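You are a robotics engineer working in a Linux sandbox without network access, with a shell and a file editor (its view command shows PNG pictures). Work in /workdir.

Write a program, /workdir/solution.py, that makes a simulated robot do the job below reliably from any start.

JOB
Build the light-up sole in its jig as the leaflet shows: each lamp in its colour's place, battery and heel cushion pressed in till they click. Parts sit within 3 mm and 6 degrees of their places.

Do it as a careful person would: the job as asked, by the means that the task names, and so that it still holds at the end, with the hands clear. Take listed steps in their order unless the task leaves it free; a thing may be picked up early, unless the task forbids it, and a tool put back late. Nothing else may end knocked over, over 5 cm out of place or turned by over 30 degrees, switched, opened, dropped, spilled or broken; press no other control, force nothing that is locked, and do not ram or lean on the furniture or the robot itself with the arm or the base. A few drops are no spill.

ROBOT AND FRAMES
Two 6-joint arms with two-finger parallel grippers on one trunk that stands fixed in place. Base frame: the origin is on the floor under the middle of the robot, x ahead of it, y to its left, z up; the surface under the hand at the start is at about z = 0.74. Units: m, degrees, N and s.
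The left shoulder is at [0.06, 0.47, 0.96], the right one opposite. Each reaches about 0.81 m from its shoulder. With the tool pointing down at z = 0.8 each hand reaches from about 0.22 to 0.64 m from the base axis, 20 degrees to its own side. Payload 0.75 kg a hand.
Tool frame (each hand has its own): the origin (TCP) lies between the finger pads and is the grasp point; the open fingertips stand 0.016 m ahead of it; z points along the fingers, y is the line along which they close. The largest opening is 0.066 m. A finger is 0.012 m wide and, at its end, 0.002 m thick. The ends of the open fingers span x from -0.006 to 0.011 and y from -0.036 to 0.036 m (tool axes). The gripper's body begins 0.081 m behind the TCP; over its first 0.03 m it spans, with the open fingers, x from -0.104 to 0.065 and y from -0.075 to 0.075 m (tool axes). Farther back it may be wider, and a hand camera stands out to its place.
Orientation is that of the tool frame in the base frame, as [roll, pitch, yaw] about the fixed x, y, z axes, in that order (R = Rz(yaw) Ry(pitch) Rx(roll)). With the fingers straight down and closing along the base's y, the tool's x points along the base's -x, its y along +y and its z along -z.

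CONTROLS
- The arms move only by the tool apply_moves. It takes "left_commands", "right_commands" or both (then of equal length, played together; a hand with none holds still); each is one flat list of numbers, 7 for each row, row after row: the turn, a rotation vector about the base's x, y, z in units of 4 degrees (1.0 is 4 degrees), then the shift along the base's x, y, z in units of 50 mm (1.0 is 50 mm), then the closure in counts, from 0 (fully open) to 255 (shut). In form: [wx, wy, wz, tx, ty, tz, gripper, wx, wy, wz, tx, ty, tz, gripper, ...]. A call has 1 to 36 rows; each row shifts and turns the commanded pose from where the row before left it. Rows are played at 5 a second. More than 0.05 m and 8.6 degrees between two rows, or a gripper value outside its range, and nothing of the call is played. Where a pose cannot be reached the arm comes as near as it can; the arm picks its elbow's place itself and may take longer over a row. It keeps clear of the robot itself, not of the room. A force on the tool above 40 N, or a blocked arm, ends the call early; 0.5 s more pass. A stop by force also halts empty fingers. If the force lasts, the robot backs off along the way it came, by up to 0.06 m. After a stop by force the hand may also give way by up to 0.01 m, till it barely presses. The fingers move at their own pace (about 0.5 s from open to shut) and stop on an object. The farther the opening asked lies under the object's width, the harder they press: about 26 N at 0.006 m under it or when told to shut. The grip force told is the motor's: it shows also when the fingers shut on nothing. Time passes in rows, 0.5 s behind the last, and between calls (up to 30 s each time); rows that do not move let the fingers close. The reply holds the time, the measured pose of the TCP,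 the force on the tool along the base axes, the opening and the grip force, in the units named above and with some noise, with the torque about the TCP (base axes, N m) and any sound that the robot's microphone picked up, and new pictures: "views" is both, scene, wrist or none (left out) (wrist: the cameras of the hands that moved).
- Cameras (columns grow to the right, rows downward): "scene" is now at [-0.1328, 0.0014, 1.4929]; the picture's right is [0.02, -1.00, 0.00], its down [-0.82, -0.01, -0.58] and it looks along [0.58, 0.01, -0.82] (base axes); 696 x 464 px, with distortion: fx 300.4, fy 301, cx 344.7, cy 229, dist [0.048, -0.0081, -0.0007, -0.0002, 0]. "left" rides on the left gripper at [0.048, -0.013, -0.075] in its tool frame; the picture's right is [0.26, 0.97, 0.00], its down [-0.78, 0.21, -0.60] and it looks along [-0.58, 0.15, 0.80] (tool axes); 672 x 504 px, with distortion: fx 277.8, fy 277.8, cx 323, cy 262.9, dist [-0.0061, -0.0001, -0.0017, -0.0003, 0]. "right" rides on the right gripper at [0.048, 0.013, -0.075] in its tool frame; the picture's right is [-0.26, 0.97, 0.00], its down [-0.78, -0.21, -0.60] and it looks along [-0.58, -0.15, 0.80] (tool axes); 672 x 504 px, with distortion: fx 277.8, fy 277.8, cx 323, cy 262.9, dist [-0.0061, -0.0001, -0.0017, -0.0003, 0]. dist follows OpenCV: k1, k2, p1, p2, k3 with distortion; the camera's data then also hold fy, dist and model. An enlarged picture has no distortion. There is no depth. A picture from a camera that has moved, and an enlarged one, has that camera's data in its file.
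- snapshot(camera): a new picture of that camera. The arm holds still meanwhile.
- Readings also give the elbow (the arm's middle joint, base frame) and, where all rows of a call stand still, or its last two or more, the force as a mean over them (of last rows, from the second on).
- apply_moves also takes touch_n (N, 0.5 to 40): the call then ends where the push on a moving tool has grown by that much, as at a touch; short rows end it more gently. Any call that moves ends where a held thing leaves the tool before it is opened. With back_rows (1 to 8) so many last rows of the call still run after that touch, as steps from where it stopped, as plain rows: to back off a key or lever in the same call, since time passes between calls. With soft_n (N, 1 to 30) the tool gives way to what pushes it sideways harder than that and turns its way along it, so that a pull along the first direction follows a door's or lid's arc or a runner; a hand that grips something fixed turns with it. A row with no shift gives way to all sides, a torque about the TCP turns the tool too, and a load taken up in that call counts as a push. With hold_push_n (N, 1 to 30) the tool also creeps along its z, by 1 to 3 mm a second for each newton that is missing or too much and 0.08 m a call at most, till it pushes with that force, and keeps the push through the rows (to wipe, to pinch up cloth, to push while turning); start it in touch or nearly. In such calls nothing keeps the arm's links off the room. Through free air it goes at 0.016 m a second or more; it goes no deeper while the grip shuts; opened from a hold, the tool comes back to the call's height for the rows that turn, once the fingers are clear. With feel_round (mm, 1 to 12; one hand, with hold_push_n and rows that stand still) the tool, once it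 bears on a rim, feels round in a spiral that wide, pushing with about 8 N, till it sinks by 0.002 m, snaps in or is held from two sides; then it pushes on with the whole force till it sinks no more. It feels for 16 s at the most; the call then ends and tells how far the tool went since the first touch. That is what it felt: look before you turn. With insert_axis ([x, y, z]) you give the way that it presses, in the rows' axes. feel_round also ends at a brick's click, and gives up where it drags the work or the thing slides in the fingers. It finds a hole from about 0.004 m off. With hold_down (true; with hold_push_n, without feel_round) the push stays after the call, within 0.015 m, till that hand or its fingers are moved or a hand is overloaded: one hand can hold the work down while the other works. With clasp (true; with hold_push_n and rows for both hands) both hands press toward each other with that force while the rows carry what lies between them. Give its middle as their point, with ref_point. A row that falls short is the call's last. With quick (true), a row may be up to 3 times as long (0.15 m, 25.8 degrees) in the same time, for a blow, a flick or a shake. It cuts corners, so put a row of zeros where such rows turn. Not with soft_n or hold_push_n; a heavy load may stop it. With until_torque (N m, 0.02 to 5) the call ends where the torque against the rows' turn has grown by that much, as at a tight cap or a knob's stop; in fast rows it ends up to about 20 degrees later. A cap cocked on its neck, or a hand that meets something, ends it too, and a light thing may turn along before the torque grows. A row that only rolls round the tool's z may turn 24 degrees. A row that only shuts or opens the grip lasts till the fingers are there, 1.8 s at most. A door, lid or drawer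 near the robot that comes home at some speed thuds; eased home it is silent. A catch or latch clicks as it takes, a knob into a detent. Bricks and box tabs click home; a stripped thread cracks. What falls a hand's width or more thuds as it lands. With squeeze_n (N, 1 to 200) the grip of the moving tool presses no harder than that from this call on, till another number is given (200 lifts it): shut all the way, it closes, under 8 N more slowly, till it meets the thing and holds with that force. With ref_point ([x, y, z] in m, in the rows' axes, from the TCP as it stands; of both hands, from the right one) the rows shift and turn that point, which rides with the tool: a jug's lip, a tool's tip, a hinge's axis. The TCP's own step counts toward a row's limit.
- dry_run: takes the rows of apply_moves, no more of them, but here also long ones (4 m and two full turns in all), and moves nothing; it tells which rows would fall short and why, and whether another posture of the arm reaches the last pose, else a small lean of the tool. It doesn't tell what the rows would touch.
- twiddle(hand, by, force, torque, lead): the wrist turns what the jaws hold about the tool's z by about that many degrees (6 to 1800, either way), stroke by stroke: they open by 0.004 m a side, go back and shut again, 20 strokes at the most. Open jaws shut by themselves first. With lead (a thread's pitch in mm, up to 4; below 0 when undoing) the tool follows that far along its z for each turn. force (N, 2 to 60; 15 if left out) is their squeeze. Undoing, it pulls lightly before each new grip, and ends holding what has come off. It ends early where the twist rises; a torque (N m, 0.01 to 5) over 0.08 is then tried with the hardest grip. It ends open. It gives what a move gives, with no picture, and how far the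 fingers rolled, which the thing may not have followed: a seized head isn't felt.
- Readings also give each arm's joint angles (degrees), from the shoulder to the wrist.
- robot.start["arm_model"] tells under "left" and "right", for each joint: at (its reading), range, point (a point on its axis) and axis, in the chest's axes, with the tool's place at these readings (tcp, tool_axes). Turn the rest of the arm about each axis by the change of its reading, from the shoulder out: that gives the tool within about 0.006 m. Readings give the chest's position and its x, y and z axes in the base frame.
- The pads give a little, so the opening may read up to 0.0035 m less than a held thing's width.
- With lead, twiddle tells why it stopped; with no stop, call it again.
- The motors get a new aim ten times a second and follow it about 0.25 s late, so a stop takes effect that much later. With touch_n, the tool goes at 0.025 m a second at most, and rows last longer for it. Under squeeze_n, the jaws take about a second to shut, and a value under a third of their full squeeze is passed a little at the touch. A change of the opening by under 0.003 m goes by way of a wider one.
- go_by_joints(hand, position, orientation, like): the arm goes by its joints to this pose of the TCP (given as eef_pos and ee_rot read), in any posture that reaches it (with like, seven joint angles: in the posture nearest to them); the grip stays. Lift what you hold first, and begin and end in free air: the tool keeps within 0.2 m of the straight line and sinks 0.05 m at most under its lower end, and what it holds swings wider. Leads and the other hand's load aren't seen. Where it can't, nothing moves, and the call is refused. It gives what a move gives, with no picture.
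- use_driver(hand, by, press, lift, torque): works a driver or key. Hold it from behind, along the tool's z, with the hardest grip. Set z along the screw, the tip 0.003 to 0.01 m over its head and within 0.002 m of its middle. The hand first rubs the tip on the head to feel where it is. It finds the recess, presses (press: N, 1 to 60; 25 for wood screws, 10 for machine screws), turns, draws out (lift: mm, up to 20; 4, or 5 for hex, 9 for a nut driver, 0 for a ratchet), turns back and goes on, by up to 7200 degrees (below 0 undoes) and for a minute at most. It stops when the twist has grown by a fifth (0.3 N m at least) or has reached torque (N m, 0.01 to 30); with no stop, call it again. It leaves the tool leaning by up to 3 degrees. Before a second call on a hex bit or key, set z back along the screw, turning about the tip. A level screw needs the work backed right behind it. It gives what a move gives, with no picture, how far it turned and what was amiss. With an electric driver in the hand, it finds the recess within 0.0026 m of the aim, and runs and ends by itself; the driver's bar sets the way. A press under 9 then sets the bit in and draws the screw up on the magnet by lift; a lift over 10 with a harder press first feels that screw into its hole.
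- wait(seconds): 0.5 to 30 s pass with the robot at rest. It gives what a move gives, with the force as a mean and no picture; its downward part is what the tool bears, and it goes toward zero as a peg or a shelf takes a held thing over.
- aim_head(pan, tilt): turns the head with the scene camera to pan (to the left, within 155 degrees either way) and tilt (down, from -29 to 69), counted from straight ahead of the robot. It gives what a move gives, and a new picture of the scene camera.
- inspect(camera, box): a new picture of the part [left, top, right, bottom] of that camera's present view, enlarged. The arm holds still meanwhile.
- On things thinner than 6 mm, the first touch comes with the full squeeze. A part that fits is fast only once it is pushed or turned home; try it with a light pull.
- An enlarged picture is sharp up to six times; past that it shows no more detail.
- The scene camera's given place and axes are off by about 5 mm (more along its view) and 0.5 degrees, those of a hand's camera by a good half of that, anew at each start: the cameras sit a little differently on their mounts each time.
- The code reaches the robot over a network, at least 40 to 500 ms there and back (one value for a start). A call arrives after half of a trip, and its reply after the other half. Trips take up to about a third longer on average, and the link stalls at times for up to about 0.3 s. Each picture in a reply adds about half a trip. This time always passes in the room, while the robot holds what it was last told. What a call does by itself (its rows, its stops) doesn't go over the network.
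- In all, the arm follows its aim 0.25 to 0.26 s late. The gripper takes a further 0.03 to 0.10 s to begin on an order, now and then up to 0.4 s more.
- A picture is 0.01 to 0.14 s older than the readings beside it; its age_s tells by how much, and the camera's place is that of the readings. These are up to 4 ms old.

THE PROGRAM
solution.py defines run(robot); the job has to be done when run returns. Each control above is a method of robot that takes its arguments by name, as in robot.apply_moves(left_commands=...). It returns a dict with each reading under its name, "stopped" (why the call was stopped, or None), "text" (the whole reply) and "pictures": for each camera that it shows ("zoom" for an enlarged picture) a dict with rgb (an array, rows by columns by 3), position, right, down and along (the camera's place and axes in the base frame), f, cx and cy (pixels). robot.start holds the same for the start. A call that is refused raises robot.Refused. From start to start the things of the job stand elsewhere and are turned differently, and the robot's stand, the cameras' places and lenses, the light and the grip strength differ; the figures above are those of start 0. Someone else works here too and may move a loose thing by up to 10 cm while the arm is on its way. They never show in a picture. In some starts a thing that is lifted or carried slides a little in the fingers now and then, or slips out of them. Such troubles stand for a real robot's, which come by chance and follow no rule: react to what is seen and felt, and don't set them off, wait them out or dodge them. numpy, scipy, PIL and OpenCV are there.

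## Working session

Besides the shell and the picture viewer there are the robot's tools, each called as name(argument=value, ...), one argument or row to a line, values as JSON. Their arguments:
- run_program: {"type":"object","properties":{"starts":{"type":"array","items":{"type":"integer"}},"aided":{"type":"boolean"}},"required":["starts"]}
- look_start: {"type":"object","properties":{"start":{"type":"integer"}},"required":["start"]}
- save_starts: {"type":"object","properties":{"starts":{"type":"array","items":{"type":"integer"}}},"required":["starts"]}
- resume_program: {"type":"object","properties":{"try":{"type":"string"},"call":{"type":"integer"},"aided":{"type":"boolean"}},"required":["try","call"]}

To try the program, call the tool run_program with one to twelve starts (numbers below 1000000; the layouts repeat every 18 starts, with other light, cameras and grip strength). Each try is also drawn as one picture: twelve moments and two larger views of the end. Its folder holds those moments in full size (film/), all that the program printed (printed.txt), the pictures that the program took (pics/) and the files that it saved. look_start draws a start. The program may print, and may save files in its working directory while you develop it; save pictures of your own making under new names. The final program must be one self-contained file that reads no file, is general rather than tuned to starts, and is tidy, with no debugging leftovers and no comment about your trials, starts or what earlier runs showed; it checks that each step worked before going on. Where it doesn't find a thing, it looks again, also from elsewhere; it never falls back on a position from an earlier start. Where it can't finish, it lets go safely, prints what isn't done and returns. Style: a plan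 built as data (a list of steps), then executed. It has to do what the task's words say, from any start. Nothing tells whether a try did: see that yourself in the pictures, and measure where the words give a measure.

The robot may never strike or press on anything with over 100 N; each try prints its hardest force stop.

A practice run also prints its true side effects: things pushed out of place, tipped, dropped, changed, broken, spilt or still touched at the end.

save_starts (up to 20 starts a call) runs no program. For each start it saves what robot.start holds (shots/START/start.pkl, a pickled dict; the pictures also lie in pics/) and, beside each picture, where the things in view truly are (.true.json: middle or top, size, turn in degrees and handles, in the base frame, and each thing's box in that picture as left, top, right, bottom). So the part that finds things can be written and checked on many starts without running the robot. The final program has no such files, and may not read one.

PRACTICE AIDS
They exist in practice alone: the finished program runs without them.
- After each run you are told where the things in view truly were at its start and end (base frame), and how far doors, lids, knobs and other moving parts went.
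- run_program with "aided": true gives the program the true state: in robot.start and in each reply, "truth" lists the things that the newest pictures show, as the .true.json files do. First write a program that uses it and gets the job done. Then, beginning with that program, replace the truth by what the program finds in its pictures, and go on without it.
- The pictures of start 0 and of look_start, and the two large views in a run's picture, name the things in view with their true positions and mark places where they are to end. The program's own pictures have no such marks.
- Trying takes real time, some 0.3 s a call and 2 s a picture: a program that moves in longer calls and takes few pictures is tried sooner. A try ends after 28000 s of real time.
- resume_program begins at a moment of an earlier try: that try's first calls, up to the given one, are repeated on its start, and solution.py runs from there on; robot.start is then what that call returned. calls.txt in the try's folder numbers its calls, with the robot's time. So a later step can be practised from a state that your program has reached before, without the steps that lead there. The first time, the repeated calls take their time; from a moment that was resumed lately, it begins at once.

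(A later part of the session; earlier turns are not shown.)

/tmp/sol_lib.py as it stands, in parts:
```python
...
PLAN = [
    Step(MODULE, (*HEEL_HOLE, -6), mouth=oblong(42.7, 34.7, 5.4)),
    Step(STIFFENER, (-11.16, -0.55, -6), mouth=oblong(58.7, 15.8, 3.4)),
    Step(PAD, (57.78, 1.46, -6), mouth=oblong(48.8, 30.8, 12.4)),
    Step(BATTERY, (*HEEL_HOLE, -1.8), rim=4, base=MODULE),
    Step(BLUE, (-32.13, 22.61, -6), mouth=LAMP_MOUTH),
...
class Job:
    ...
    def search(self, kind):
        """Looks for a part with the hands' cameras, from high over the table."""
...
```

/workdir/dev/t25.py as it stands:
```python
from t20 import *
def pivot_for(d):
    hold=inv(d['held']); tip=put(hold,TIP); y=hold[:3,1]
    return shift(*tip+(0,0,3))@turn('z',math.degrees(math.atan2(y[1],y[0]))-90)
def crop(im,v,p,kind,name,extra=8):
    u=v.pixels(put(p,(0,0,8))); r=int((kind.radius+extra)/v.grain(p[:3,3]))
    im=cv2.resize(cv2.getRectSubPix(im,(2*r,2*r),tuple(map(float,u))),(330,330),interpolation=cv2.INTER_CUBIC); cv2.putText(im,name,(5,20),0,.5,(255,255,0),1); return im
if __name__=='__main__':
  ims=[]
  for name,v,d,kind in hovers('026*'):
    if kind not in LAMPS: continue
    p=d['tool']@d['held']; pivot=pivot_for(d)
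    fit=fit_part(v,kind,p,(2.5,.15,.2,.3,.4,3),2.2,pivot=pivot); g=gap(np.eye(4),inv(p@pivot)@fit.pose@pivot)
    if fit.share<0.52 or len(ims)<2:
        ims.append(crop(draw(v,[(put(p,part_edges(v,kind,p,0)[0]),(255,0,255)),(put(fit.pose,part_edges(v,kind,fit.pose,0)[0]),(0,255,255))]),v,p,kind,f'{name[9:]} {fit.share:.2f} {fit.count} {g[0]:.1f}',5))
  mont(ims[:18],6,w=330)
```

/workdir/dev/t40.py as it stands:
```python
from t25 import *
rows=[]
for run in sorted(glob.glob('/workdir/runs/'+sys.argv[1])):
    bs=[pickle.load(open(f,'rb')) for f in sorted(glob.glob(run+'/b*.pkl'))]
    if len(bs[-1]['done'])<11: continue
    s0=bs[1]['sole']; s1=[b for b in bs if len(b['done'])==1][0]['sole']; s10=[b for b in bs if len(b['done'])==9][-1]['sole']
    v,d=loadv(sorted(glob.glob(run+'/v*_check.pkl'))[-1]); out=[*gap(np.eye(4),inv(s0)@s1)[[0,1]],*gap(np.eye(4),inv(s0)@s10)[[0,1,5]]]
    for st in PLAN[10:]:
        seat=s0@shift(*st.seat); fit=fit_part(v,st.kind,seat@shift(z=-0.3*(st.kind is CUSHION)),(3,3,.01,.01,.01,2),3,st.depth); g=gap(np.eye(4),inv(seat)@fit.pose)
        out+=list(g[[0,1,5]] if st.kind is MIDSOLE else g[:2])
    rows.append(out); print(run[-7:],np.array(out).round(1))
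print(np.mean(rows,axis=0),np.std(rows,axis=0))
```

run_program(
  starts=[103,104,105,106,107,108,109,110,111,112,113,114],
)

```text
start 103: the program ran to its end; ended at 871 s after 506 calls; force stops 0; side effects: none; picture: runs/031_start103/film.png
truly, at the start (base frame, m): flasher module middle [0.341, 0.285, 0.745], turned -97.0 degrees; sole stiffener middle [0.49, 0.31, 0.747], turned 67.0 degrees; forefoot pad middle [0.657, 0.348, 0.747], turned 22.0 degrees; lamp capsule middle [0.434, 0.047, 0.747], turned -154.0 degrees; lamp capsule middle [0.615, -0.063, 0.747], turned 17.0 degrees; lamp capsule middle [0.41, 0.002, 0.747], turned -44.0 degrees; lamp capsule middle [0.7, 0.194, 0.747], turned 140.0 degrees; lamp capsule middle [0.386, 0.055, 0.747], turned -180.0 degrees; lamp capsule middle [0.536, -0.081, 0.747], turned -172.0 degrees; midsole middle [0.574, -0.269, 0.748], turned -143.0 degrees; flasher battery middle [0.53, 0.492, 0.745], turned -104.0 degrees; heel cushion middle [0.461, 0.163, 0.745], turned -55.0 degrees; outsole middle [0.555, 0.13, 0.755], turned -90.0 degrees
truly, at the end (base frame, m): flasher module middle [0.555, 0.201, 0.761], turned -90.0 degrees; sole stiffener middle [0.554, 0.141, 0.763], turned 90.0 degrees; forefoot pad middle [0.556, 0.072, 0.763], turned 91.0 degrees; lamp capsule middle [0.582, 0.118, 0.763], turned -128.0 degrees; lamp capsule middle [0.524, 0.118, 0.763], turned 12.0 degrees; lamp capsule middle [0.577, 0.162, 0.763], turned -21.0 degrees; lamp capsule middle [0.525, 0.074, 0.763], turned 149.0 degrees; lamp capsule middle [0.53, 0.162, 0.763], turned -160.0 degrees; lamp capsule middle [0.587, 0.074, 0.763], turned -141.0 degrees; midsole middle [0.555,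 0.13, 0.77], turned -90.0 degrees; heel cushion middle [0.555, 0.201, 0.78], turned -34.0 degrees
The sole is built.

start 104: the program ran to its end; ended at 872 s after 501 calls; force stops 0; side effects: none; picture: runs/031_start104/film.png
truly, at the start (base frame, m): flasher module middle [0.559, 0.358, 0.745], turned -104.0 degrees; sole stiffener middle [0.391, 0.033, 0.747], turned 162.0 degrees; forefoot pad middle [0.672, 0.13, 0.747], turned 123.0 degrees; lamp capsule middle [0.399, -0.206, 0.747], turned -115.0 degrees; lamp capsule middle [0.457, -0.257, 0.747], turned 175.0 degrees; lamp capsule middle [0.648, -0.072, 0.747], turned 148.0 degrees; lamp capsule middle [0.503, -0.229, 0.747], turned 89.0 degrees; lamp capsule middle [0.426, -0.037, 0.747], turned 168.0 degrees; lamp capsule middle [0.574, -0.319, 0.747], turned -17.0 degrees; midsole middle [0.747, -0.295, 0.748], turned -11.0 degrees; flasher battery middle [0.489, 0.32, 0.745], turned -57.0 degrees; heel cushion middle [0.659, 0.212, 0.745], turned 172.0 degrees; outsole middle [0.555, 0.03, 0.755], turned -90.0 degrees
truly, at the end (base frame, m): flasher module middle [0.554, 0.101, 0.761], turned -90.0 degrees; sole stiffener middle [0.554, 0.041, 0.763], turned 90.0 degrees; forefoot pad middle [0.556, -0.028, 0.763], turned 91.0 degrees; lamp capsule middle [0.529, 0.061, 0.763], turned -46.0 degrees; lamp capsule middle [0.523, 0.017, 0.763], turned 175.0 degrees; lamp capsule middle [0.525, -0.027, 0.763], turned 139.0 degrees; lamp capsule middle [0.577, 0.062, 0.763], turned 142.0 degrees; lamp capsule middle [0.582, 0.018, 0.763], turned 179.0 degrees; lamp capsule middle [0.586, -0.026, 0.763], turned 26.0 degrees; midsole middle [0.555, 0.03, 0.77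], turned -90.0 degrees; heel cushion middle [0.555, 0.101, 0.78], turned 162.0 degrees
The sole is built.

start 105: the program ran to its end; ended at 941 s after 533 calls; force stops 0; side effects: none; picture: runs/031_start105/film.png
truly, at the start (base frame, m): flasher module middle [0.439, 0.112, 0.745], turned -7.0 degrees; sole stiffener middle [0.474, 0.4, 0.747], turned -40.0 degrees; forefoot pad middle [0.426, 0.249, 0.747], turned -153.0 degrees; lamp capsule middle [0.348, -0.005, 0.747], turned 160.0 degrees; lamp capsule middle [0.671, 0.199, 0.747], turned 24.0 degrees; lamp capsule middle [0.329, 0.175, 0.747], turned -7.0 degrees; lamp capsule middle [0.383, 0.11, 0.747], turned -174.0 degrees; lamp capsule middle [0.401, -0.032, 0.747], turned 20.0 degrees; lamp capsule middle [0.647, 0.101, 0.747], turned -53.0 degrees; midsole middle [0.674, -0.166, 0.748], turned 28.0 degrees; flasher battery middle [0.558, 0.529, 0.745], turned -86.0 degrees; heel cushion middle [0.332, 0.411, 0.745], turned 39.0 degrees; outsole middle [0.555, 0.23, 0.755], turned -90.0 degrees
truly, at the end (base frame, m): flasher module middle [0.554, 0.301, 0.761], turned 90.0 degrees; sole stiffener middle [0.553, 0.241, 0.763], turned -89.0 degrees; forefoot pad middle [0.556, 0.172, 0.763], turned -89.0 degrees; lamp capsule middle [0.529, 0.262, 0.763], turned -168.0 degrees; lamp capsule middle [0.587, 0.175, 0.763], turned 26.0 degrees; lamp capsule middle [0.525, 0.174, 0.763], turned -35.0 degrees; lamp capsule middle [0.576, 0.263, 0.763], turned -146.0 degrees; lamp capsule middle [0.582, 0.219, 0.763], turned 48.0 degrees; lamp capsule middle [0.523, 0.218, 0.763], turned -12.0 degrees; midsole middle [0.554, 0.231, 0.77], turned -90.0 degrees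; heel cushion middle [0.554, 0.302, 0.78], turned 6.0 degrees
Looking again: the fingers do not get round the heel cushion.
The sole is built.

start 106: the program ran to its end; ended at 905 s after 508 calls; force stops 0; side effects: none; picture: runs/031_start106/film.png
truly, at the start (base frame, m): flasher module middle [0.456, 0.129, 0.745], turned -72.0 degrees; sole stiffener middle [0.377, 0.099, 0.747], turned 145.0 degrees; forefoot pad middle [0.678, 0.231, 0.747], turned -64.0 degrees; lamp capsule middle [0.459, 0.077, 0.747], turned -88.0 degrees; lamp capsule middle [0.427, 0.205, 0.747], turned 109.0 degrees; lamp capsule middle [0.434, -0.083, 0.747], turned -156.0 degrees; lamp capsule middle [0.349, 0.17, 0.747], turned 38.0 degrees; lamp capsule middle [0.616, -0.052, 0.747], turned -148.0 degrees; lamp capsule middle [0.601, -0.156, 0.747], turned 14.0 degrees; midsole middle [0.499, -0.29, 0.748], turned -124.0 degrees; flasher battery middle [0.422, 0.407, 0.745], turned -97.0 degrees; heel cushion middle [0.488, 0.443, 0.745], turned -92.0 degrees; outsole middle [0.555, 0.13, 0.755], turned -90.0 degrees; leaflet middle [0.825, 0.171, 0.873], turned -89.0 degrees
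truly, at the end (base frame, m): flasher module middle [0.555, 0.202, 0.761], turned 90.0 degrees; sole stiffener middle [0.554, 0.142, 0.763], turned -90.0 degrees; forefoot pad middle [0.555, 0.073, 0.763], turned -91.0 degrees; lamp capsule middle [0.581, 0.118, 0.763], turned -66.0 degrees; lamp capsule middle [0.585, 0.074, 0.763], turned 100.0 degrees; lamp capsule middle [0.524, 0.074, 0.763], turned -126.0 degrees; lamp capsule middle [0.577, 0.162, 0.763], turned 49.0 degrees; lamp capsule middle [0.53, 0.162, 0.763], turned -87.0 degrees; lamp capsule middle [0.523, 0.118, 0.763], turned 45.0 degrees; midsole middle [0.554, 0.13, 0.77], turned -90.0 degrees; flasher battery middle [0.555, 0.202, 0.766], turned -90.0 degrees; heel cushion middle [0.554, 0.201, 0.78], turned -142.0 degrees
Looking again: the jaws missed the flasher module.
The sole is built.

start 107: the program ran to its end; ended at 983 s after 500 calls; force stops 0; side effects: none; picture: runs/031_start107/film.png
truly, at the start (base frame, m): flasher module middle [0.651, 0.117, 0.745], turned 161.0 degrees; sole stiffener middle [0.333, 0.322, 0.747], turned -59.0 degrees; forefoot pad middle [0.631, 0.549, 0.747], turned 36.0 degrees; lamp capsule middle [0.618, -0.054, 0.747], turned 126.0 degrees; lamp capsule middle [0.442, -0.004, 0.747], turned -82.0 degrees; lamp capsule middle [0.583, -0.08, 0.747], turned -75.0 degrees; lamp capsule middle [0.397, 0.19, 0.747], turned 63.0 degrees; lamp capsule middle [0.435, 0.05, 0.747], turned 124.0 degrees; lamp capsule middle [0.285, -0.041, 0.747], turned -160.0 degrees; midsole middle [0.573, -0.224, 0.748], turned -164.0 degrees; flasher battery middle [0.466, 0.38, 0.745], turned -65.0 degrees; heel cushion middle [0.525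, 0.372, 0.745], turned 23.0 degrees; outsole middle [0.555, 0.13, 0.755], turned -90.0 degrees
truly, at the end (base frame, m): flasher module middle [0.555, 0.202, 0.761], turned 89.0 degrees; sole stiffener middle [0.554, 0.142, 0.763], turned 89.0 degrees; forefoot pad middle [0.556, 0.072, 0.763], turned -91.0 degrees; lamp capsule middle [0.53, 0.162, 0.763], turned -176.0 degrees; lamp capsule middle [0.586, 0.074, 0.763], turned -61.0 degrees; lamp capsule middle [0.525, 0.075, 0.763], turned -46.0 degrees; lamp capsule middle [0.577, 0.162, 0.763], turned 51.0 degrees; lamp capsule middle [0.582, 0.118, 0.763], turned 144.0 degrees; lamp capsule middle [0.524, 0.118, 0.763], turned -132.0 degrees; midsole middle [0.555, 0.13, 0.77], turned -90.0 degrees; flasher battery middle [0.555, 0.202, 0.766], turned -91.0 degrees; heel cushion middle [0.555, 0.201, 0.78], turned 23.0 degrees
The sole is built.

start 108: the program ran to its end; ended at 846 s after 472 calls; force stops 0; side effects: none; picture: runs/031_start108/film.png
truly, at the start (base frame, m): flasher module middle [0.403, 0.099, 0.745], turned 72.0 degrees; sole stiffener middle [0.588, 0.345, 0.747], turned 167.0 degrees; forefoot pad middle [0.655, 0.228, 0.747], turned -148.0 degrees; lamp capsule middle [0.352, -0.193, 0.747], turned 78.0 degrees; lamp capsule middle [0.499, 0.051, 0.747], turned 55.0 degrees; lamp capsule middle [0.535, -0.239, 0.747], turned 109.0 degrees; lamp capsule middle [0.408, -0.029, 0.747], turned 159.0 degrees; lamp capsule middle [0.459, -0.009, 0.747], turned -132.0 degrees; lamp capsule middle [0.444, -0.084, 0.747], turned -163.0 degrees; midsole middle [0.61, -0.269, 0.748], turned -93.0 degrees; flasher battery middle [0.526, 0.207, 0.745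], turned -64.0 degrees; heel cushion middle [0.482, 0.104, 0.745], turned -2.0 degrees
truly, at the end (base frame, m): flasher module middle [0.605, 0.1, 0.761], turned 90.0 degrees; sole stiffener middle [0.604, 0.04, 0.763], turned 90.0 degrees; forefoot pad middle [0.606, -0.029, 0.763], turned -90.0 degrees; lamp capsule middle [0.58, 0.061, 0.763], turned 126.0 degrees; lamp capsule middle [0.636, -0.026, 0.764], turned 53.0 degrees; lamp capsule middle [0.575, -0.027, 0.763], turned 128.0 degrees; lamp capsule middle [0.627, 0.062, 0.763], turned 168.0 degrees; lamp capsule middle [0.632, 0.018, 0.763], turned -140.0 degrees; lamp capsule middle [0.574, 0.017, 0.763], turned -156.0 degrees; midsole middle [0.604, 0.03, 0.77], turned -89.0 degrees; flasher battery middle [0.605, 0.1, 0.766], turned -90.0 degrees; heel cushion middle [0.604, 0.101, 0.78], turned -1.0 degrees
The sole is built.

start 109: the program ran to its end; ended at 1025 s after 528 calls; force stops 0; side effects: none; picture: runs/031_start109/film.png
truly, at the start (base frame, m): flasher module middle [0.522, 0.222, 0.745], turned 109.0 degrees; sole stiffener middle [0.641, 0.236, 0.747], turned 179.0 degrees; forefoot pad middle [0.492, 0.312, 0.747], turned -132.0 degrees; lamp capsule middle [0.619, -0.251, 0.747], turned -71.0 degrees; lamp capsule middle [0.395, 0.023, 0.747], turned 58.0 degrees; lamp capsule middle [0.647, -0.204, 0.747], turned 80.0 degrees; lamp capsule middle [0.535, -0.27, 0.747], turned 128.0 degrees; lamp capsule middle [0.576, -0.165, 0.747], turned 132.0 degrees; lamp capsule middle [0.475, -0.055, 0.747], turned 158.0 degrees; midsole middle [0.371, -0.213, 0.748], turned 112.0 degrees; flasher battery middle [0.563, 0.382, 0.745], turned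 -112.0 degrees; heel cushion middle [0.762, 0.32, 0.745], turned 173.0 degrees; outsole middle [0.555, 0.03, 0.755], turned -90.0 degrees
truly, at the end (base frame, m): flasher module middle [0.555, 0.101, 0.761], turned 90.0 degrees; sole stiffener middle [0.554, 0.041, 0.763], turned 89.0 degrees; lamp capsule middle [0.53, 0.062, 0.763], turned -22.0 degrees; lamp capsule middle [0.585, -0.026, 0.763], turned 46.0 degrees; lamp capsule middle [0.524, -0.026, 0.763], turned 92.0 degrees; lamp capsule middle [0.523, 0.018, 0.763], turned 179.0 degrees; midsole middle [0.554, 0.029, 0.77], turned -90.0 degrees; heel cushion middle [0.555, 0.1, 0.78], turned 121.0 degrees
Looking again: the jaws missed the red lamp.
The sole is built.

start 110: the program ran to its end; ended at 983 s after 486 calls; force stops 0; side effects: none; picture: runs/031_start110/film.png
truly, at the start (base frame, m): flasher module middle [0.442, 0.056, 0.745], turned 88.0 degrees; sole stiffener middle [0.405, 0.419, 0.747], turned -103.0 degrees; forefoot pad middle [0.576, 0.441, 0.747], turned -160.0 degrees; lamp capsule middle [0.383, -0.094, 0.747], turned 99.0 degrees; lamp capsule middle [0.458, 0.218, 0.747], turned -168.0 degrees; lamp capsule middle [0.325, -0.077, 0.747], turned 91.0 degrees; lamp capsule middle [0.459, -0.05, 0.747], turned -6.0 degrees; lamp capsule middle [0.424, 0.169, 0.747], turned 26.0 degrees; lamp capsule middle [0.307, 0.126, 0.747], turned -107.0 degrees; midsole middle [0.571, -0.237, 0.748], turned 46.0 degrees; flasher battery middle [0.578, 0.31, 0.745], turned -65.0 degrees; heel cushion middle [0.438, 0.295, 0.745], turned 112.0 degrees; outsole middle [0.555, 0.13, 0.755], turned -90.0 degrees
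truly, at the end (base frame, m): flasher module middle [0.555, 0.2, 0.761], turned 90.0 degrees; sole stiffener middle [0.554, 0.14, 0.763], turned -90.0 degrees; lamp capsule middle [0.582, 0.117, 0.763], turned 119.0 degrees; lamp capsule middle [0.586, 0.073, 0.763], turned -177.0 degrees; lamp capsule middle [0.577, 0.161, 0.763], turned 121.0 degrees; lamp capsule middle [0.525, 0.073, 0.763], turned 25.0 degrees; lamp capsule middle [0.53, 0.161, 0.763], turned 16.0 degrees; lamp capsule middle [0.524, 0.117, 0.763], turned -117.0 degrees; midsole middle [0.555, 0.129, 0.77], turned -90.0 degrees; flasher battery middle [0.555, 0.2, 0.766], turned -88.0 degrees; heel cushion middle [0.555, 0.2, 0.78], turned 140.0 degrees
The sole is built.

start 111: the program ran to its end; ended at 903 s after 504 calls; force stops 0; side effects: none; picture: runs/031_start111/film.png
truly, at the start (base frame, m): flasher module middle [0.421, 0.102, 0.745], turned 93.0 degrees; sole stiffener middle [0.321, 0.323, 0.747], turned 24.0 degrees; forefoot pad middle [0.474, 0.218, 0.747], turned -115.0 degrees; lamp capsule middle [0.356, -0.269, 0.747], turned -108.0 degrees; lamp capsule middle [0.645, -0.124, 0.747], turned 17.0 degrees; lamp capsule middle [0.447, -0.206, 0.747], turned -166.0 degrees; lamp capsule middle [0.337, -0.081, 0.747], turned -168.0 degrees; lamp capsule middle [0.478, -0.171, 0.747], turned -153.0 degrees; lamp capsule middle [0.366, -0.232, 0.747], turned -45.0 degrees; midsole middle [0.582, -0.268, 0.748], turned -107.0 degrees; flasher battery middle [0.388, 0.339, 0.745], turned -71.0 degrees; heel cushion middle [0.636, 0.217, 0.745], turned -136.0 degrees; outsole middle [0.555, 0.03, 0.755], turned -90.0 degrees
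truly, at the end (base frame, m): flasher module middle [0.554, 0.1, 0.761], turned 90.0 degrees; sole stiffener middle [0.553, 0.04, 0.763], turned 90.0 degrees; forefoot pad middle [0.555, -0.029, 0.763], turned -89.0 degrees; lamp capsule middle [0.529, 0.062, 0.763], turned 23.0 degrees; lamp capsule middle [0.524, -0.027, 0.763], turned -155.0 degrees; lamp capsule middle [0.576, 0.062, 0.763], turned -136.0 degrees; lamp capsule middle [0.523, 0.018, 0.763], turned -82.0 degrees; midsole middle [0.554, 0.03, 0.77], turned -89.0 degrees; flasher battery middle [0.554, 0.1, 0.766], turned -90.0 degrees; heel cushion middle [0.554, 0.101, 0.78], turned -144.0 degrees
The sole is built.

start 112: the program ran to its end; ended at 857 s after 464 calls; force stops 0; side effects: none; picture: runs/031_start112/film.png
truly, at the start (base frame, m): flasher module middle [0.599, 0.237, 0.745], turned 151.0 degrees; sole stiffener middle [0.362, 0.019, 0.747], turned -1.0 degrees; forefoot pad middle [0.707, 0.287, 0.747], turned 167.0 degrees; lamp capsule middle [0.448, -0.037, 0.747], turned 180.0 degrees; lamp capsule middle [0.39, -0.361, 0.747], turned -168.0 degrees; lamp capsule middle [0.33, -0.024, 0.747], turned 52.0 degrees; lamp capsule middle [0.433, -0.002, 0.747], turned 65.0 degrees; lamp capsule middle [0.454, -0.19, 0.747], turned 142.0 degrees; lamp capsule middle [0.379, -0.214, 0.747], turned -40.0 degrees; midsole middle [0.532, -0.341, 0.748], turned -84.0 degrees; flasher battery middle [0.398, 0.262, 0.745], turned -99.0 degrees; heel cushion middle [0.473, 0.242, 0.745], turned -49.0 degrees; outsole middle [0.555, -0.02, 0.755], turned -90.0 degrees
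truly, at the end (base frame, m): flasher module middle [0.555, 0.052, 0.761], turned 90.0 degrees; sole stiffener middle [0.553, -0.008, 0.763], turned -90.0 degrees; forefoot pad middle [0.556, -0.077, 0.763], turned 89.0 degrees; lamp capsule middle [0.523, -0.031, 0.763], turned -159.0 degrees; lamp capsule middle [0.525, -0.075, 0.763], turned 24.0 degrees; lamp capsule middle [0.577, 0.013, 0.763], turned 75.0 degrees; lamp capsule middle [0.53, 0.013, 0.763], turned 170.0 degrees; lamp capsule middle [0.586, -0.075, 0.763], turned -17.0 degrees; midsole middle [0.554, -0.019, 0.77], turned -89.0 degrees; flasher battery middle [0.555, 0.052, 0.766], turned -91.0 degrees; heel cushion middle [0.554, 0.052, 0.78], turned -69.0 degrees
The sole is built.

start 113: the program ran to its end; ended at 979 s after 526 calls; force stops 0; side effects: none; picture: runs/031_start113/film.png
truly, at the start (base frame, m): flasher module middle [0.276, 0.178, 0.745], turned 35.0 degrees; sole stiffener middle [0.522, 0.111, 0.747], turned -163.0 degrees; forefoot pad middle [0.714, 0.31, 0.747], turned -133.0 degrees; lamp capsule middle [0.459, 0.02, 0.747], turned 109.0 degrees; lamp capsule middle [0.444, -0.459, 0.747], turned -169.0 degrees; lamp capsule middle [0.431, -0.214, 0.747], turned 15.0 degrees; lamp capsule middle [0.548, -0.257, 0.747], turned 15.0 degrees; lamp capsule middle [0.446, -0.259, 0.747], turned -118.0 degrees; lamp capsule middle [0.435, -0.106, 0.747], turned 20.0 degrees; midsole middle [0.719, -0.402, 0.748], turned 175.0 degrees; flasher battery middle [0.411, 0.247, 0.745], turned -122.0 degrees; heel cushion middle [0.418, 0.083, 0.745], turned -23.0 degrees; outsole middle [0.555, -0.07, 0.755], turned -90.0 degrees
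truly, at the end (base frame, m): flasher module middle [0.554, 0.001, 0.761], turned -90.0 degrees; sole stiffener middle [0.553, -0.059, 0.763], turned -90.0 degrees; forefoot pad middle [0.555, -0.128, 0.763], turned 90.0 degrees; lamp capsule middle [0.581, -0.082, 0.763], turned 90.0 degrees; lamp capsule middle [0.523, -0.082, 0.763], turned -146.0 degrees; lamp capsule middle [0.525, -0.126, 0.763], turned 27.0 degrees; lamp capsule middle [0.529, -0.038, 0.763], turned -97.0 degrees; lamp capsule middle [0.586, -0.126, 0.763], turned 1.0 degrees; midsole middle [0.554, -0.069, 0.77], turned -90.0 degrees; flasher battery middle [0.554, 0.001, 0.766], turned 91.0 degrees; heel cushion middle [0.554, 0.002, 0.78], turned -33.0 degrees
The sole is built.

start 114: the program ran to its end; ended at 961 s after 532 calls; force stops 0; side effects: none; picture: runs/031_start114/film.png
truly, at the start (base frame, m): flasher module middle [0.682, 0.234, 0.745], turned 149.0 degrees; sole stiffener middle [0.397, 0.274, 0.747], turned 3.0 degrees; forefoot pad middle [0.361, 0.366, 0.747], turned -91.0 degrees; lamp capsule middle [0.433, -0.078, 0.747], turned 142.0 degrees; lamp capsule middle [0.58, -0.227, 0.747], turned -180.0 degrees; lamp capsule middle [0.447, 0.055, 0.747], turned -84.0 degrees; lamp capsule middle [0.529, 0.307, 0.747], turned 174.0 degrees; lamp capsule middle [0.396, 0.085, 0.747], turned 106.0 degrees; lamp capsule middle [0.666, 0.073, 0.747], turned -49.0 degrees; midsole middle [0.709, -0.225, 0.748], turned 54.0 degrees; flasher battery middle [0.404, 0.342, 0.745], turned -97.0 degrees; heel cushion middle [0.421, 0.515, 0.745], turned 17.0 degrees; outsole middle [0.555, 0.13, 0.755], turned -90.0 degrees
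truly, at the end (base frame, m): flasher module middle [0.555, 0.202, 0.761], turned 90.0 degrees; sole stiffener middle [0.553, 0.142, 0.763], turned 90.0 degrees; forefoot pad middle [0.556, 0.073, 0.763], turned -89.0 degrees; lamp capsule middle [0.529, 0.163, 0.763], turned 162.0 degrees; lamp capsule middle [0.523, 0.119, 0.763], turned -142.0 degrees; lamp capsule middle [0.577, 0.163, 0.763], turned -64.0 degrees; lamp capsule middle [0.525, 0.074, 0.763], turned 168.0 degrees; lamp capsule middle [0.582, 0.118, 0.763], turned 135.0 degrees; lamp capsule middle [0.586, 0.074, 0.763], turned -123.0 degrees; midsole middle [0.554, 0.131, 0.77], turned -89.0 degrees; flasher battery middle [0.555, 0.202, 0.766], turned -88.0 degrees; heel cushion middle [0.554, 0.202, 0.78], turned -54.0 degrees
The sole is built.
```

```bash
cd /workdir/dev; python3 t40.py '031*'; grep -h CENTRED ../runs/031*/notes.txt | cut -c1-70; python3 summ.py 031
```

```text
tart103 [-0.1 -0.   0.5 -0.4  0.2  0.5  0.5  0.4  0.5  0.4]
tart104 [-0.3  0.2  0.3 -0.5  0.2  0.4  0.7  0.5  0.4  0.4]
tart105 [-0.2 -0.5  0.6 -0.5  0.1 -0.9 -0.3  0.5 -0.9 -0.5]
tart106 [-0.2  0.1 -0.8 -0.5 -0.5  0.  -0.6  0.2  0.1 -0.6]
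tart107 [-0.5 -0.5 -0.8 -0.1 -0.2 -0.1  0.5  0.3 -0.1  0.5]
tart108 [ 0.2 -0.6  0.4 -0.7 -0.   0.3 -0.2  1.1  0.3 -1.1]
tart109 [-0.6 -0.1 -0.2 -0.5 -0.5  1.5 -0.7 -0.1  1.5 -0.1]
tart110 [-0.5 -0.5  0.8 -0.5  0.2  0.9  0.7  0.3  0.9  0.7]
tart111 [-0.1 -0.4  0.4 -0.6 -0.   0.8 -0.6  0.6  0.8 -0.9]
tart112 [-0.1 -0.4 -1.  -0.3 -0.2 -0.4 -0.1  0.7 -0.4 -0.6]
tart113 [ 0.4 -0.6  0.3 -0.3  0.4 -0.6 -0.6  0.3 -0.5 -0.6]
tart114 [-0.7 -0.3 -0.3 -0.5 -0.5 -0.6 -0.2  0.7 -0.6 -0.6]
[-0.23 -0.31  0.03 -0.45 -0.08  0.17 -0.06  0.45  0.17 -0.26] [0.31 0.28 0.58 0.16 0.3  0.68 0.52 0.29 0.68 0.58]
[457] CENTRED 5 [ 0.24 -0.17 -7.41  0.56  0.22 -0.04]
[452] CENTRED 5 [ 0.9  -0.14 -9.11  0.48  0.14  0.17]
[447] CENTRED 3 [-0.13 -0.09 -7.09  0.11  1.27 -0.07]
[469] CENTRED 5 [-0.15 -0.18 -8.93  0.61  0.62  0.06]
[464] CENTRED 5 [ 0.09 -0.12 -8.9   0.23  0.34  0.02]
[425] CENTRED 5 [ 1.14  0.11 -9.02  0.88  0.3   0.21]
[493] CENTRED 5 [-0.16 -0.56 -7.92  0.81  0.32  0.09]
[434] CENTRED 4 [ 0.23  0.01 -6.93  0.29  0.32 -0.09]
[452] CENTRED 5 [-0.54 -0.5  -8.77  0.62  0.43 -0.12]
[426] CENTRED 3 [-0.06 -0.07 -9.47  0.85  0.12 -0.05]
[479] CENTRED 2 [-0.15  0.24 -7.22 -1.01  0.47 -0.18]
[481] CENTRED 1 [ 0.32 -0.01 -7.86  0.62  0.35  0.  ]
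031_start103
031_start104
031_start105
 [291] red lamp     l c1 t25 d9.5 s5 h(0.7 1.3,-0.1) h(0.8 0.6,-0.1) b(0.9 0.6,0.9) SET n6 z-3.9
 [413] midsole      l c1 t25 d12 s9 h(1.0 -0.1,-0.4) h(0.9 -0.1,-0.1) b(1.0 0.5,1.2) SET n7 z-6.4
 [456] heel cushion l c1 t25 d6 SETBACK the fingers do not get round the heel cushion
 [489] heel cushion l c1 t18 d6 s7 h(1.0 -0.4,-0.6) h(0.9 -1.5,-0.2) b(1.0 0.6,1.8) SET n2 z-3.2 PRESS snap
031_start106
 [47]  flasher modu l c1 t18 d5.5 s4 SETBACK the jaws missed the flasher module
 [428] midsole      l c0 t25 d12 s15 h(1.0 1.3,-0.0) h(1.0 0.1,0.0) b(0.9 -0.5,-0.5) SET n3 z-7.3
031_start107
 [313] red lamp     l c1 t25 d9.5 s14 h(1.0 -0.1,-0.0) h(0.9 0.3,0.0) b(1.0 -0.2,0.2) SET n7 z-4.7
031_start108
 [231] red lamp     l c7 t43 d9.5 s3 h(1.0 0.4,-0.0) h(1.0 0.5,-0.0) b(1.0 0.5,0.2) SET n2 z-2.9
 [258] green lamp   r c14 t43 d5.5 s4 h(1.0 -0.4,-0.0) h(1.0 0.0,0.0) b(1.0 0.2,-0.7) SET n2 z-5.2
031_start109
 [274] red lamp     l c1 t32 d9.5 s6 SETBACK the jaws missed the red lamp
031_start110
 [349] blue lamp    l c1 t25 d9.5 s6 h(0.9 0.9,-0.1) h(0.8 0.2,0.1) b(0.9 -0.3,0.6) SET n6 z-4.8
031_start111
031_start112
031_start113
031_start114
 [43]  green lamp   l relay c12 t50 d5.5 s2 h(0.8 -5.0,-0.1)
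 [448] midsole      l c0 t25 d12 s12 h(1.0 0.3,0.5) h(1.0 0.0,-0.0) b(0.9 -0.9,0.2) SET n3 z-7.8
```

```bash
cd /workdir; for s in 105 106 109; do echo == $s; n=$(grep -n SETBACK runs/031_start$s/notes.txt | head -1 | cut -d: -f1); head -$((n+16)) runs/031_start$s/notes.txt | grep -v " rise " | awk '/PLAN/{a=b; b=""} {b=b"\n"$0} END{print a b}' | cut -c1-140 | head -40; done
```

```text
== 105

[456] PLAN heel cushion left True 0.78 30.2 tilt 25.0 6 43.2 [341.36 406.67 740.  ] [ 31.93  20.68 138.3  -54.1   33.28 -43.51] [ 27.85  59.
[458] loose heel cushion 1.0 111 [-0.03  0.06  0.61 -0.08 -0.09  0.  ] [-0.76  0.41  0.  ]
[460]     sink 11 [-0.51  3.98 14.17  0.37  0.06 -0.2 ] [-0.52 -0.27  0.81 -0.08  0.46 -0.77]
[461]     sink 10 [-0.4   2.24 12.72  0.4   0.17 -0.33] [-0.48 -0.48  1.11 -0.1   0.4  -0.93]
[462]     sink 9.5 [ 1.37  0.3  11.35  0.06  0.2  -0.22] [-0.66 -0.53  1.08  0.07  0.06 -1.25]
[463]     sink 3 [ 1.51 -0.1   4.16  0.4   0.4   0.15] [-0.53 -0.24  0.71  0.55  0.58 -1.47]
[464]     sink 1 [ 1.6  -0.11  1.65  0.42  0.37  0.12] [-0.55 -0.15  0.64  0.49  0.59 -1.4 ]
[465]     sink 0 [ 2.14 -0.4   1.04  0.3   0.19  0.3 ] [-0.63 -0.21  0.5   0.58  0.62 -1.32]
[466]     sink -0.5 [ 2.02 -1.23  0.73  0.3   0.11  0.27] [-0.5  -0.22  0.32  0.85  0.8  -1.37]
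[468]     sink 11 [ 3.41 -0.85 11.6  -0.09 -0.26 -0.1 ] [-0.79 -0.23  0.39  0.01  0.18 -0.9 ]
[469]     sink 10 [ 2.99 -0.98 10.9  -0.08 -0.26  0.01] [-0.81 -0.22  0.12  0.3   0.36 -1.22]
[470]     sink 9.5 [ 2.45 -0.99 10.43 -0.11 -0.37  0.11] [-0.78 -0.21  0.01  0.33  0.43 -1.12]
[471]     sink 9 [ 2.02 -0.85 10.01 -0.12 -0.4  -0.04] [-0.79 -0.26 -0.04  0.37  0.44 -1.27]
[473]     sink 11 [-1.64  0.33 11.12  0.17  0.09 -0.18] [-0.6  -0.24  0.23  0.7   0.63 -1.64]
[474]     sink 3 [-2.39  1.3   1.92  0.35  0.28 -0.12] [-0.59 -0.07  0.47  0.49  0.55 -1.42]
[475]     sink 1 [-2.68  1.62  0.13  0.46  0.4  -0.09] [-0.6  -0.12  0.65  0.45  0.57 -1.44]
[477]     sink 11 [ 2.05 -1.59 12.32 -0.04 -0.19  0.02] [-0.65 -0.41  0.25  0.48  0.47 -1.42]
[478]     sink 10 [ 2.06 -1.5  10.98 -0.05 -0.18 -0.1 ] [-0.62 -0.36  0.12  0.55  0.49 -1.58]
[479]     sink 9.5 [ 2.31 -1.56 10.32 -0.1  -0.36 -0.14] [-0.55 -0.34  0.05  0.33  0.42 -1.36]
[480]     sink 9 [ 1.97 -1.27  9.64 -0.08 -0.31 -0.24] [-0.54 -0.26 -0.07  0.38  0.45 -1.59]
[482]     sink 11 [-0.72  1.12 10.92  0.14  0.07  0.19] [-0.66 -0.16  0.04  0.72  0.64 -1.8 ]
[483]     sink 3 [-2.15  1.78  2.34  0.42  0.28  0.26] [-0.59 -0.06  0.21  0.84  0.81 -1.72]
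[484]     sink 1 [-2.56  1.64 -0.58  0.46  0.4   0.1 ] [-0.6   0.08  0.42  0.59  0.63 -1.45]
[484] SETBACK the fingers do not get round the heel cushion
[489] PLAN heel cushion left True 1.35 30.2 tilt 18.0 6 43.2 [341.38 406.68 740.  ] [ -0.29  20.21 134.8   30.73  33.72  48.23] [14.08 54.83
[491] loose heel cushion 1.0 111 [ 0.07 -0.07  0.68  0.06  0.06 -0.  ] [-1.05 -0.35 -0.  ]
[493]     sink 11 [ 4.23  3.83 14.51 -0.07 -1.5  -0.42] [-0.88 -0.31  0.52  0.39 -0.29 -1.75]
[494]     sink 10 [ 4.5   1.89 13.96 -0.01 -1.67 -0.42] [-0.89 -0.52  0.39  0.09 -0.11 -1.65]
[495]     sink 9.5 [ 3.77  1.29 11.9  -0.03 -1.65  0.18] [-1.05 -0.44  0.46  0.3  -0.27 -1.65]
[496]     sink 9 [ 3.08 -0.27 11.44 -0.03 -1.65  0.09] [-0.91 -0.55  0.4   0.2  -0.17 -1.39]
[498]     sink 11 [ 0.42  0.07 12.33 -0.21 -1.61 -0.12] [-1.13 -0.58  0.77  0.6  -0.23 -2.18]
[499]     sink 3 [-0.06 -0.13  3.53 -0.12 -1.53 -0.06] [-1.05 -0.55  0.89  0.59 -0.34 -2.12]
[500]     sink 1 [-0.83 -0.15  0.69 -0.13 -1.32 -0.06] [-1.05 -0.42  0.94  0.59 -0.31 -2.14]
[501] grip heel cushion 30.2 28.5 32.8
[502] held 1.0 75 [-0.4  -0.57  0.15 -0.12  0.15  0.  ]
[506] held 0.95 72 [-1.47 -0.2   0.1  -0.01  0.11  0.  ]
[506] base 0.96 74 [ 0.59  1.82  0.27  0.08 -0.02 -0.01]
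[508]     sink 6 [ 0.77  3.22  8.96 -0.68 -1.   -0.2 ] [-0.57 -0.73  2.15  0.39 -1.32 -1.24]
[509]     sink 4 [-0.26  2.46  5.16 -0.52 -0.72 -0.21] [-0.6  -0.66  2.25  0.26 -1.16 -1.3 ]
== 106

[47] PLAN flasher module left True 1.36 42 tilt 18.0 5.5 55 [459.36 127.61 740.  ] [ 45.46  45.32  80.74 -18.72  51.1  -96.16] [  30.4    45
[50] loose flasher module 1.0 162 [-0.01 -0.03 -0.12 -0.09 -0.03  0.  ] [-1.78 -0.52 -2.29]
[52]     sink 10.5 [-0.56 -0.05 10.95 -0.09  0.15 -0.1 ] [-0.1   0.37  0.48  0.25  0.05 -0.28]
[53]     sink 3 [-0.67 -0.69  4.35 -0.22  0.21 -0.18] [ 0.03  0.21  0.56  0.44  0.02 -0.5 ]
[54]     sink 1 [-0.12  0.48  1.62 -0.05  0.06  0.23] [0.2  0.23 0.66 0.09 0.09 0.06]
[55]     sink 0 [-0.04  0.63  0.66 -0.01  0.12  0.25] [0.13 0.2  0.67 0.13 0.2  0.12]
[56] grip flasher module 42 0.2 26.2
[57] SETBACK the jaws missed the flasher module
[62] PLAN flasher module left True 1.15 34 tilt 25.0 5.5 47 [404.85 152.3  740.  ] [41.8  58.67 55.42  1.19 93.16 -1.51] [18.24 50.58 67.98 
[64] loose flasher module 1.0 143 [ 0.01  0.   -0.17 -0.05  0.02 -0.  ] [-1.77 -0.59 -1.51]
[66]     sink 10.5 [ 0.78 -1.02 12.94 -0.19 -0.22 -0.09] [ 0.11  0.25  0.28 -0.03  0.12 -0.04]
[67]     sink 3 [-0.02  0.22  3.27  0.03  0.06 -0.08] [ 0.18  0.44  0.35 -0.03  0.22 -0.12]
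[68]     sink 1 [-0.12  0.23  1.01  0.04  0.08 -0.09] [ 0.09  0.42  0.43 -0.04  0.18 -0.16]
[69]     sink 0 [-0.21  0.41 -0.52  0.07  0.11 -0.09] [ 0.11  0.45  0.5  -0.07  0.12 -0.21]
[70] grip flasher module 34 33.1 33.1
[71] held 1.0 104 [-0.21 -0.25 -0.    0.   -0.05 -0.07]
[75] held 1.0 105 [-0.   -0.04 -0.03  0.04 -0.03  0.12]
[75] base 0.97 233 [-0.59  0.02 -0.46  0.01  0.03 -0.02]
[76]     sink 6 [-0.8   0.33  5.98 -0.02 -0.01 -0.26] [-0.    0.4   0.59  0.07  0.08 -0.34]
[77]     sink 4 [-1.36  0.54  3.    0.06  0.16 -0.18] [-0.08  0.43  0.72  0.04  0.12 -0.36]
[78]     sink 3 [-1.9   0.67  1.2   0.11  0.32 -0.2 ] [-0.06  0.46  0.86  0.05  0.16 -0.48]
[79]     sink 2.5 [-1.31  0.44  1.    0.08  0.41  0.1 ] [-0.06  0.46  0.91  0.1   0.12 -0.3 ]
[80]     sink 2.5 [-0.56  0.21  1.8   0.06  0.29  0.13] [-0.03  0.38  0.98  0.11 -0.03 -0.27]
== 109

[274] PLAN red lamp left True 1.46 14 tilt 32.0 9.5 27 [435.41 -89.53 740.  ] [  59.59   59.08   57.55  -18.56   34.38 -150.83] [  45.09   6
[276] loose red lamp 1.0 46 [-0.01 -0.18 -0.95  0.02 -0.01 -0.  ] [ 0.57 -0.14 -0.  ]
[278]     sink 14.5 [-0.79  4.56 11.93  0.39  0.26  0.32] [-0.19  0.09  1.58 -0.25 -0.18  0.44]
[279]     sink 13.5 [-0.25  0.93 11.49  0.08  0.17  0.19] [-0.15  0.29  1.29 -0.27 -0.4   0.58]
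[280]     sink 3 [-1.58  1.81  0.43  0.49  0.48 -0.06] [-0.15  0.32  1.26  0.12  0.05  0.08]
[282]     sink 14.5 [-0.24  0.51 14.17  0.2   0.18 -0.02] [-0.09  0.14  1.44 -0.21 -0.33  0.38]
[283]     sink 3 [-0.81  1.29  1.02  0.68  0.47  0.06] [-0.12  0.4   1.06 -0.01  0.35  0.18]
[284]     sink 1 [-0.59  0.95  0.2   0.67  0.46  0.06] [-0.11  0.32  1.1  -0.04  0.4   0.22]
[285] grip red lamp 14 0.0 23.9
[286] SETBACK the jaws missed the red lamp
[291] PLAN red lamp left True 2.25 14 tilt 38.0 9.5 27 [441.71 -34.59 740.  ] [  60.95   52.83   73.52  -48.57   32.36 -105.25] [  45.86   6
[293] loose red lamp 1.0 62 [ 0.1  -0.15 -0.7   0.01 -0.01  0.  ] [0.55 0.14 0.  ]
[295]     sink 14.5 [-0.35  3.8  12.96  0.1  -0.15  0.4 ] [-0.01  0.22  1.38 -1.14 -0.13  1.44]
[296]     sink 13.5 [-0.79  1.98 11.67  0.06  0.02  0.12] [-0.13  0.25  1.41 -0.87 -0.27  1.21]
[297]     sink 3 [-0.55  2.28  0.98  0.48  0.16  0.32] [-0.11  0.4   1.08 -0.42  0.36  0.77]
[298]     sink 1 [-0.46  2.02 -0.4   0.47  0.16  0.29] [-0.12  0.33  1.22 -0.52  0.38  0.98]
[299] grip red lamp 14 12.2 32.5
[300] held 0.79 31 [ 0.6  -0.13  0.04  0.04 -0.07  0.  ]
[304] held 1.0 29 [ 0.09  0.01  0.    0.   -0.03 -0.  ]
[304] base 0.96 162 [ 0.61  0.64  0.17 -0.05 -0.11 -0.01]
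```

```bash
cd /workdir/dev; cat > t43.py <<'EOF'
import re,glob,sys,numpy as np
np.set_printoptions(precision=2,suppress=True,linewidth=200)
for d in sorted(glob.glob('/workdir/runs/'+sys.argv[1])):
    rows={'left':[],'right':[]}; cur=None
    for l in open(d+'/notes.txt'):
        m=re.search(r'(PLAN|PRESS) (.*) (left|right) ',l)
        if m: cur=[]; rows[m[3]].append((l.split()[0],cur))
        elif ' sink ' in l and cur is not None: cur.append(np.array(re.findall(r'\[([^\[\]]*)\]',l)[2].split(),float))
    for s,r in rows.items():
        r=[(n,np.mean(c,0)) for n,c in r if c]
        if len(sys.argv)>2:
            for n,c in r: print(s,n,c)
        elif r: print(d[-8:],s[0],len(r),r[0][1],r[-1][1], 'STOP' if 'STOP' in open(d+'/notes.txt').read() else '')
EOF
python3 t43.py 031_start105 a; grep STOP ../runs/031_start105/notes.txt | cut -c1-300; python3 t43.py '031*'
```

```text
left [55] [ 0.18  0.43  0.1  -0.08  0.3   0.23]
left [86] [-0.03  0.27  0.4   0.11  0.33 -0.09]
left [115] [-0.06  0.16  0.77 -0.14 -0.2  -0.12]
left [151] [-0.12 -0.05  0.87 -0.12 -0.23 -0.03]
left [177] [-0.11 -0.09  1.26 -0.3  -0.16  0.  ]
left [194] [ 0.09 -0.09  1.02 -0.55 -0.    0.57]
left [224] [ 0.03 -0.18  1.29 -0.78 -0.27  0.67]
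left [260] [-0.   -0.    1.28 -0.84 -0.01  0.72]
left [291] [-0.02 -0.06  1.27 -0.81  0.24  0.59]
left [325] [-0.05 -0.19  1.76 -0.77 -0.08  0.5 ]
left [357] [-0.11 -0.2   1.27 -0.37  0.25  0.13]
left [413] [-0.39 -0.46  2.07  0.24 -0.69 -1.02]
left [456] [-0.62 -0.24  0.38  0.42  0.5  -1.35]
left [489] [-0.83 -0.59  1.38  0.33 -0.65 -1.69]
left [520] [-0.17 -0.19  0.98 -0.8   0.03 -0.44]
right [386] [-0.    0.08  0.88 -0.28 -0.17  0.2 ]
start103 l 14 [-0.02  0.19  0.43  0.02  0.17 -0.16] [ 0.09 -0.21  1.51 -0.08 -0.61 -1.03] 
start103 r 3 [ 0.03  0.25  0.75  0.19 -0.03  0.06] [-0.05  0.06  1.17 -0.12 -0.01  0.01] 
start104 l 10 [-0.06  0.13  1.12  0.05 -0.11 -0.28] [-0.28  0.58 -0.26 -0.26  0.62 -0.23] 
start104 r 7 [-0.01  0.31  0.32  0.4   0.3  -0.37] [ 0.12  0.3   0.79 -0.18  0.3   0.08] 
start105 l 15 [ 0.18  0.43  0.1  -0.08  0.3   0.23] [-0.17 -0.19  0.98 -0.8   0.03 -0.44] 
start105 r 1 [-0.    0.08  0.88 -0.28 -0.17  0.2 ] [-0.    0.08  0.88 -0.28 -0.17  0.2 ] 
start106 l 14 [ 0.07  0.25  0.59  0.23  0.09 -0.15] [-0.06 -0.41  2.19  0.09 -0.53 -0.61] 
start106 r 3 [-0.18  0.52  0.28 -0.31  0.53  0.18] [-0.13  0.23  0.43 -0.34  0.29  0.14] 
start107 l 12 [-0.09  0.53  0.3  -0.02 -0.04 -0.15] [ 0.36  0.41  0.51 -0.42  0.14  0.02] 
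start107 r 3 [ 0.03  0.77 -0.17 -0.48  0.72  0.38] [ 0.14  0.35  0.41  0.04  0.48 -0.04] 
start108 l 12 [ 0.09  0.47  0.12 -0.22  0.06  0.41] [-0.12  0.49  0.04 -0.25  0.22  0.22] 
start108 r 4 [-0.1   0.38  0.66  0.02  0.12 -0.03] [-0.3   0.27  0.83  0.05 -0.01 -0.46] 
start109 l 10 [ 0.01  0.2   0.95  0.02 -0.21 -0.06] [-0.24  0.42  0.66  0.13  0.02 -0.32] 
start109 r 8 [ 0.1   0.9  -0.22  0.59  0.56 -0.56] [-0.46 -0.12  1.36  0.2  -0.02 -1.04] 
start110 l 14 [-0.16  0.09  0.74 -0.17  0.16  0.04] [-0.29 -1.04  2.63 -0.38 -0.61 -0.  ] 
start110 r 1 [-0.01  0.26  0.72  0.13 -0.02 -0.02] [-0.01  0.26  0.72  0.13 -0.02 -0.02] 
start111 l 10 [-0.23  0.45 -0.04  0.33  0.04 -0.38] [-0.08  0.13  1.19 -0.03 -0.78 -0.47] 
start111 r 7 [-0.11  0.36  0.63 -0.05 -0.08  0.17] [-0.25  0.36  0.75  0.23 -0.45 -0.43] 
start112 l 6 [ 0.02  0.45  0.58  0.1  -0.13  0.05] [-0.15  0.75 -0.06 -0.42  0.1   0.44] 
start112 r 8 [-0.02  0.32  0.42 -0.58  0.13  0.47] [-0.38  0.17  0.76  0.19  0.08 -0.45] 
start113 l 4 [-0.34  0.35 -0.01 -0.14  0.16 -0.19] [-0.35  0.3   0.05 -0.19  0.45 -0.33] 
start113 r 14 [ 0.11  0.79  0.15  0.25  0.27 -0.09] [ 0.3   0.77  0.44 -0.07 -0.2   0.31] 
start114 l 15 [-0.04  0.51  0.07 -0.32  0.32  0.17] [-0.34 -0.39  2.61 -0.05 -1.34 -0.25] 
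start114 r 2 [-0.01  0.36  0.62 -0.09 -0.12 -0.14] [-0.06  0.25  1.39  0.13 -0.39 -0.51] 
```

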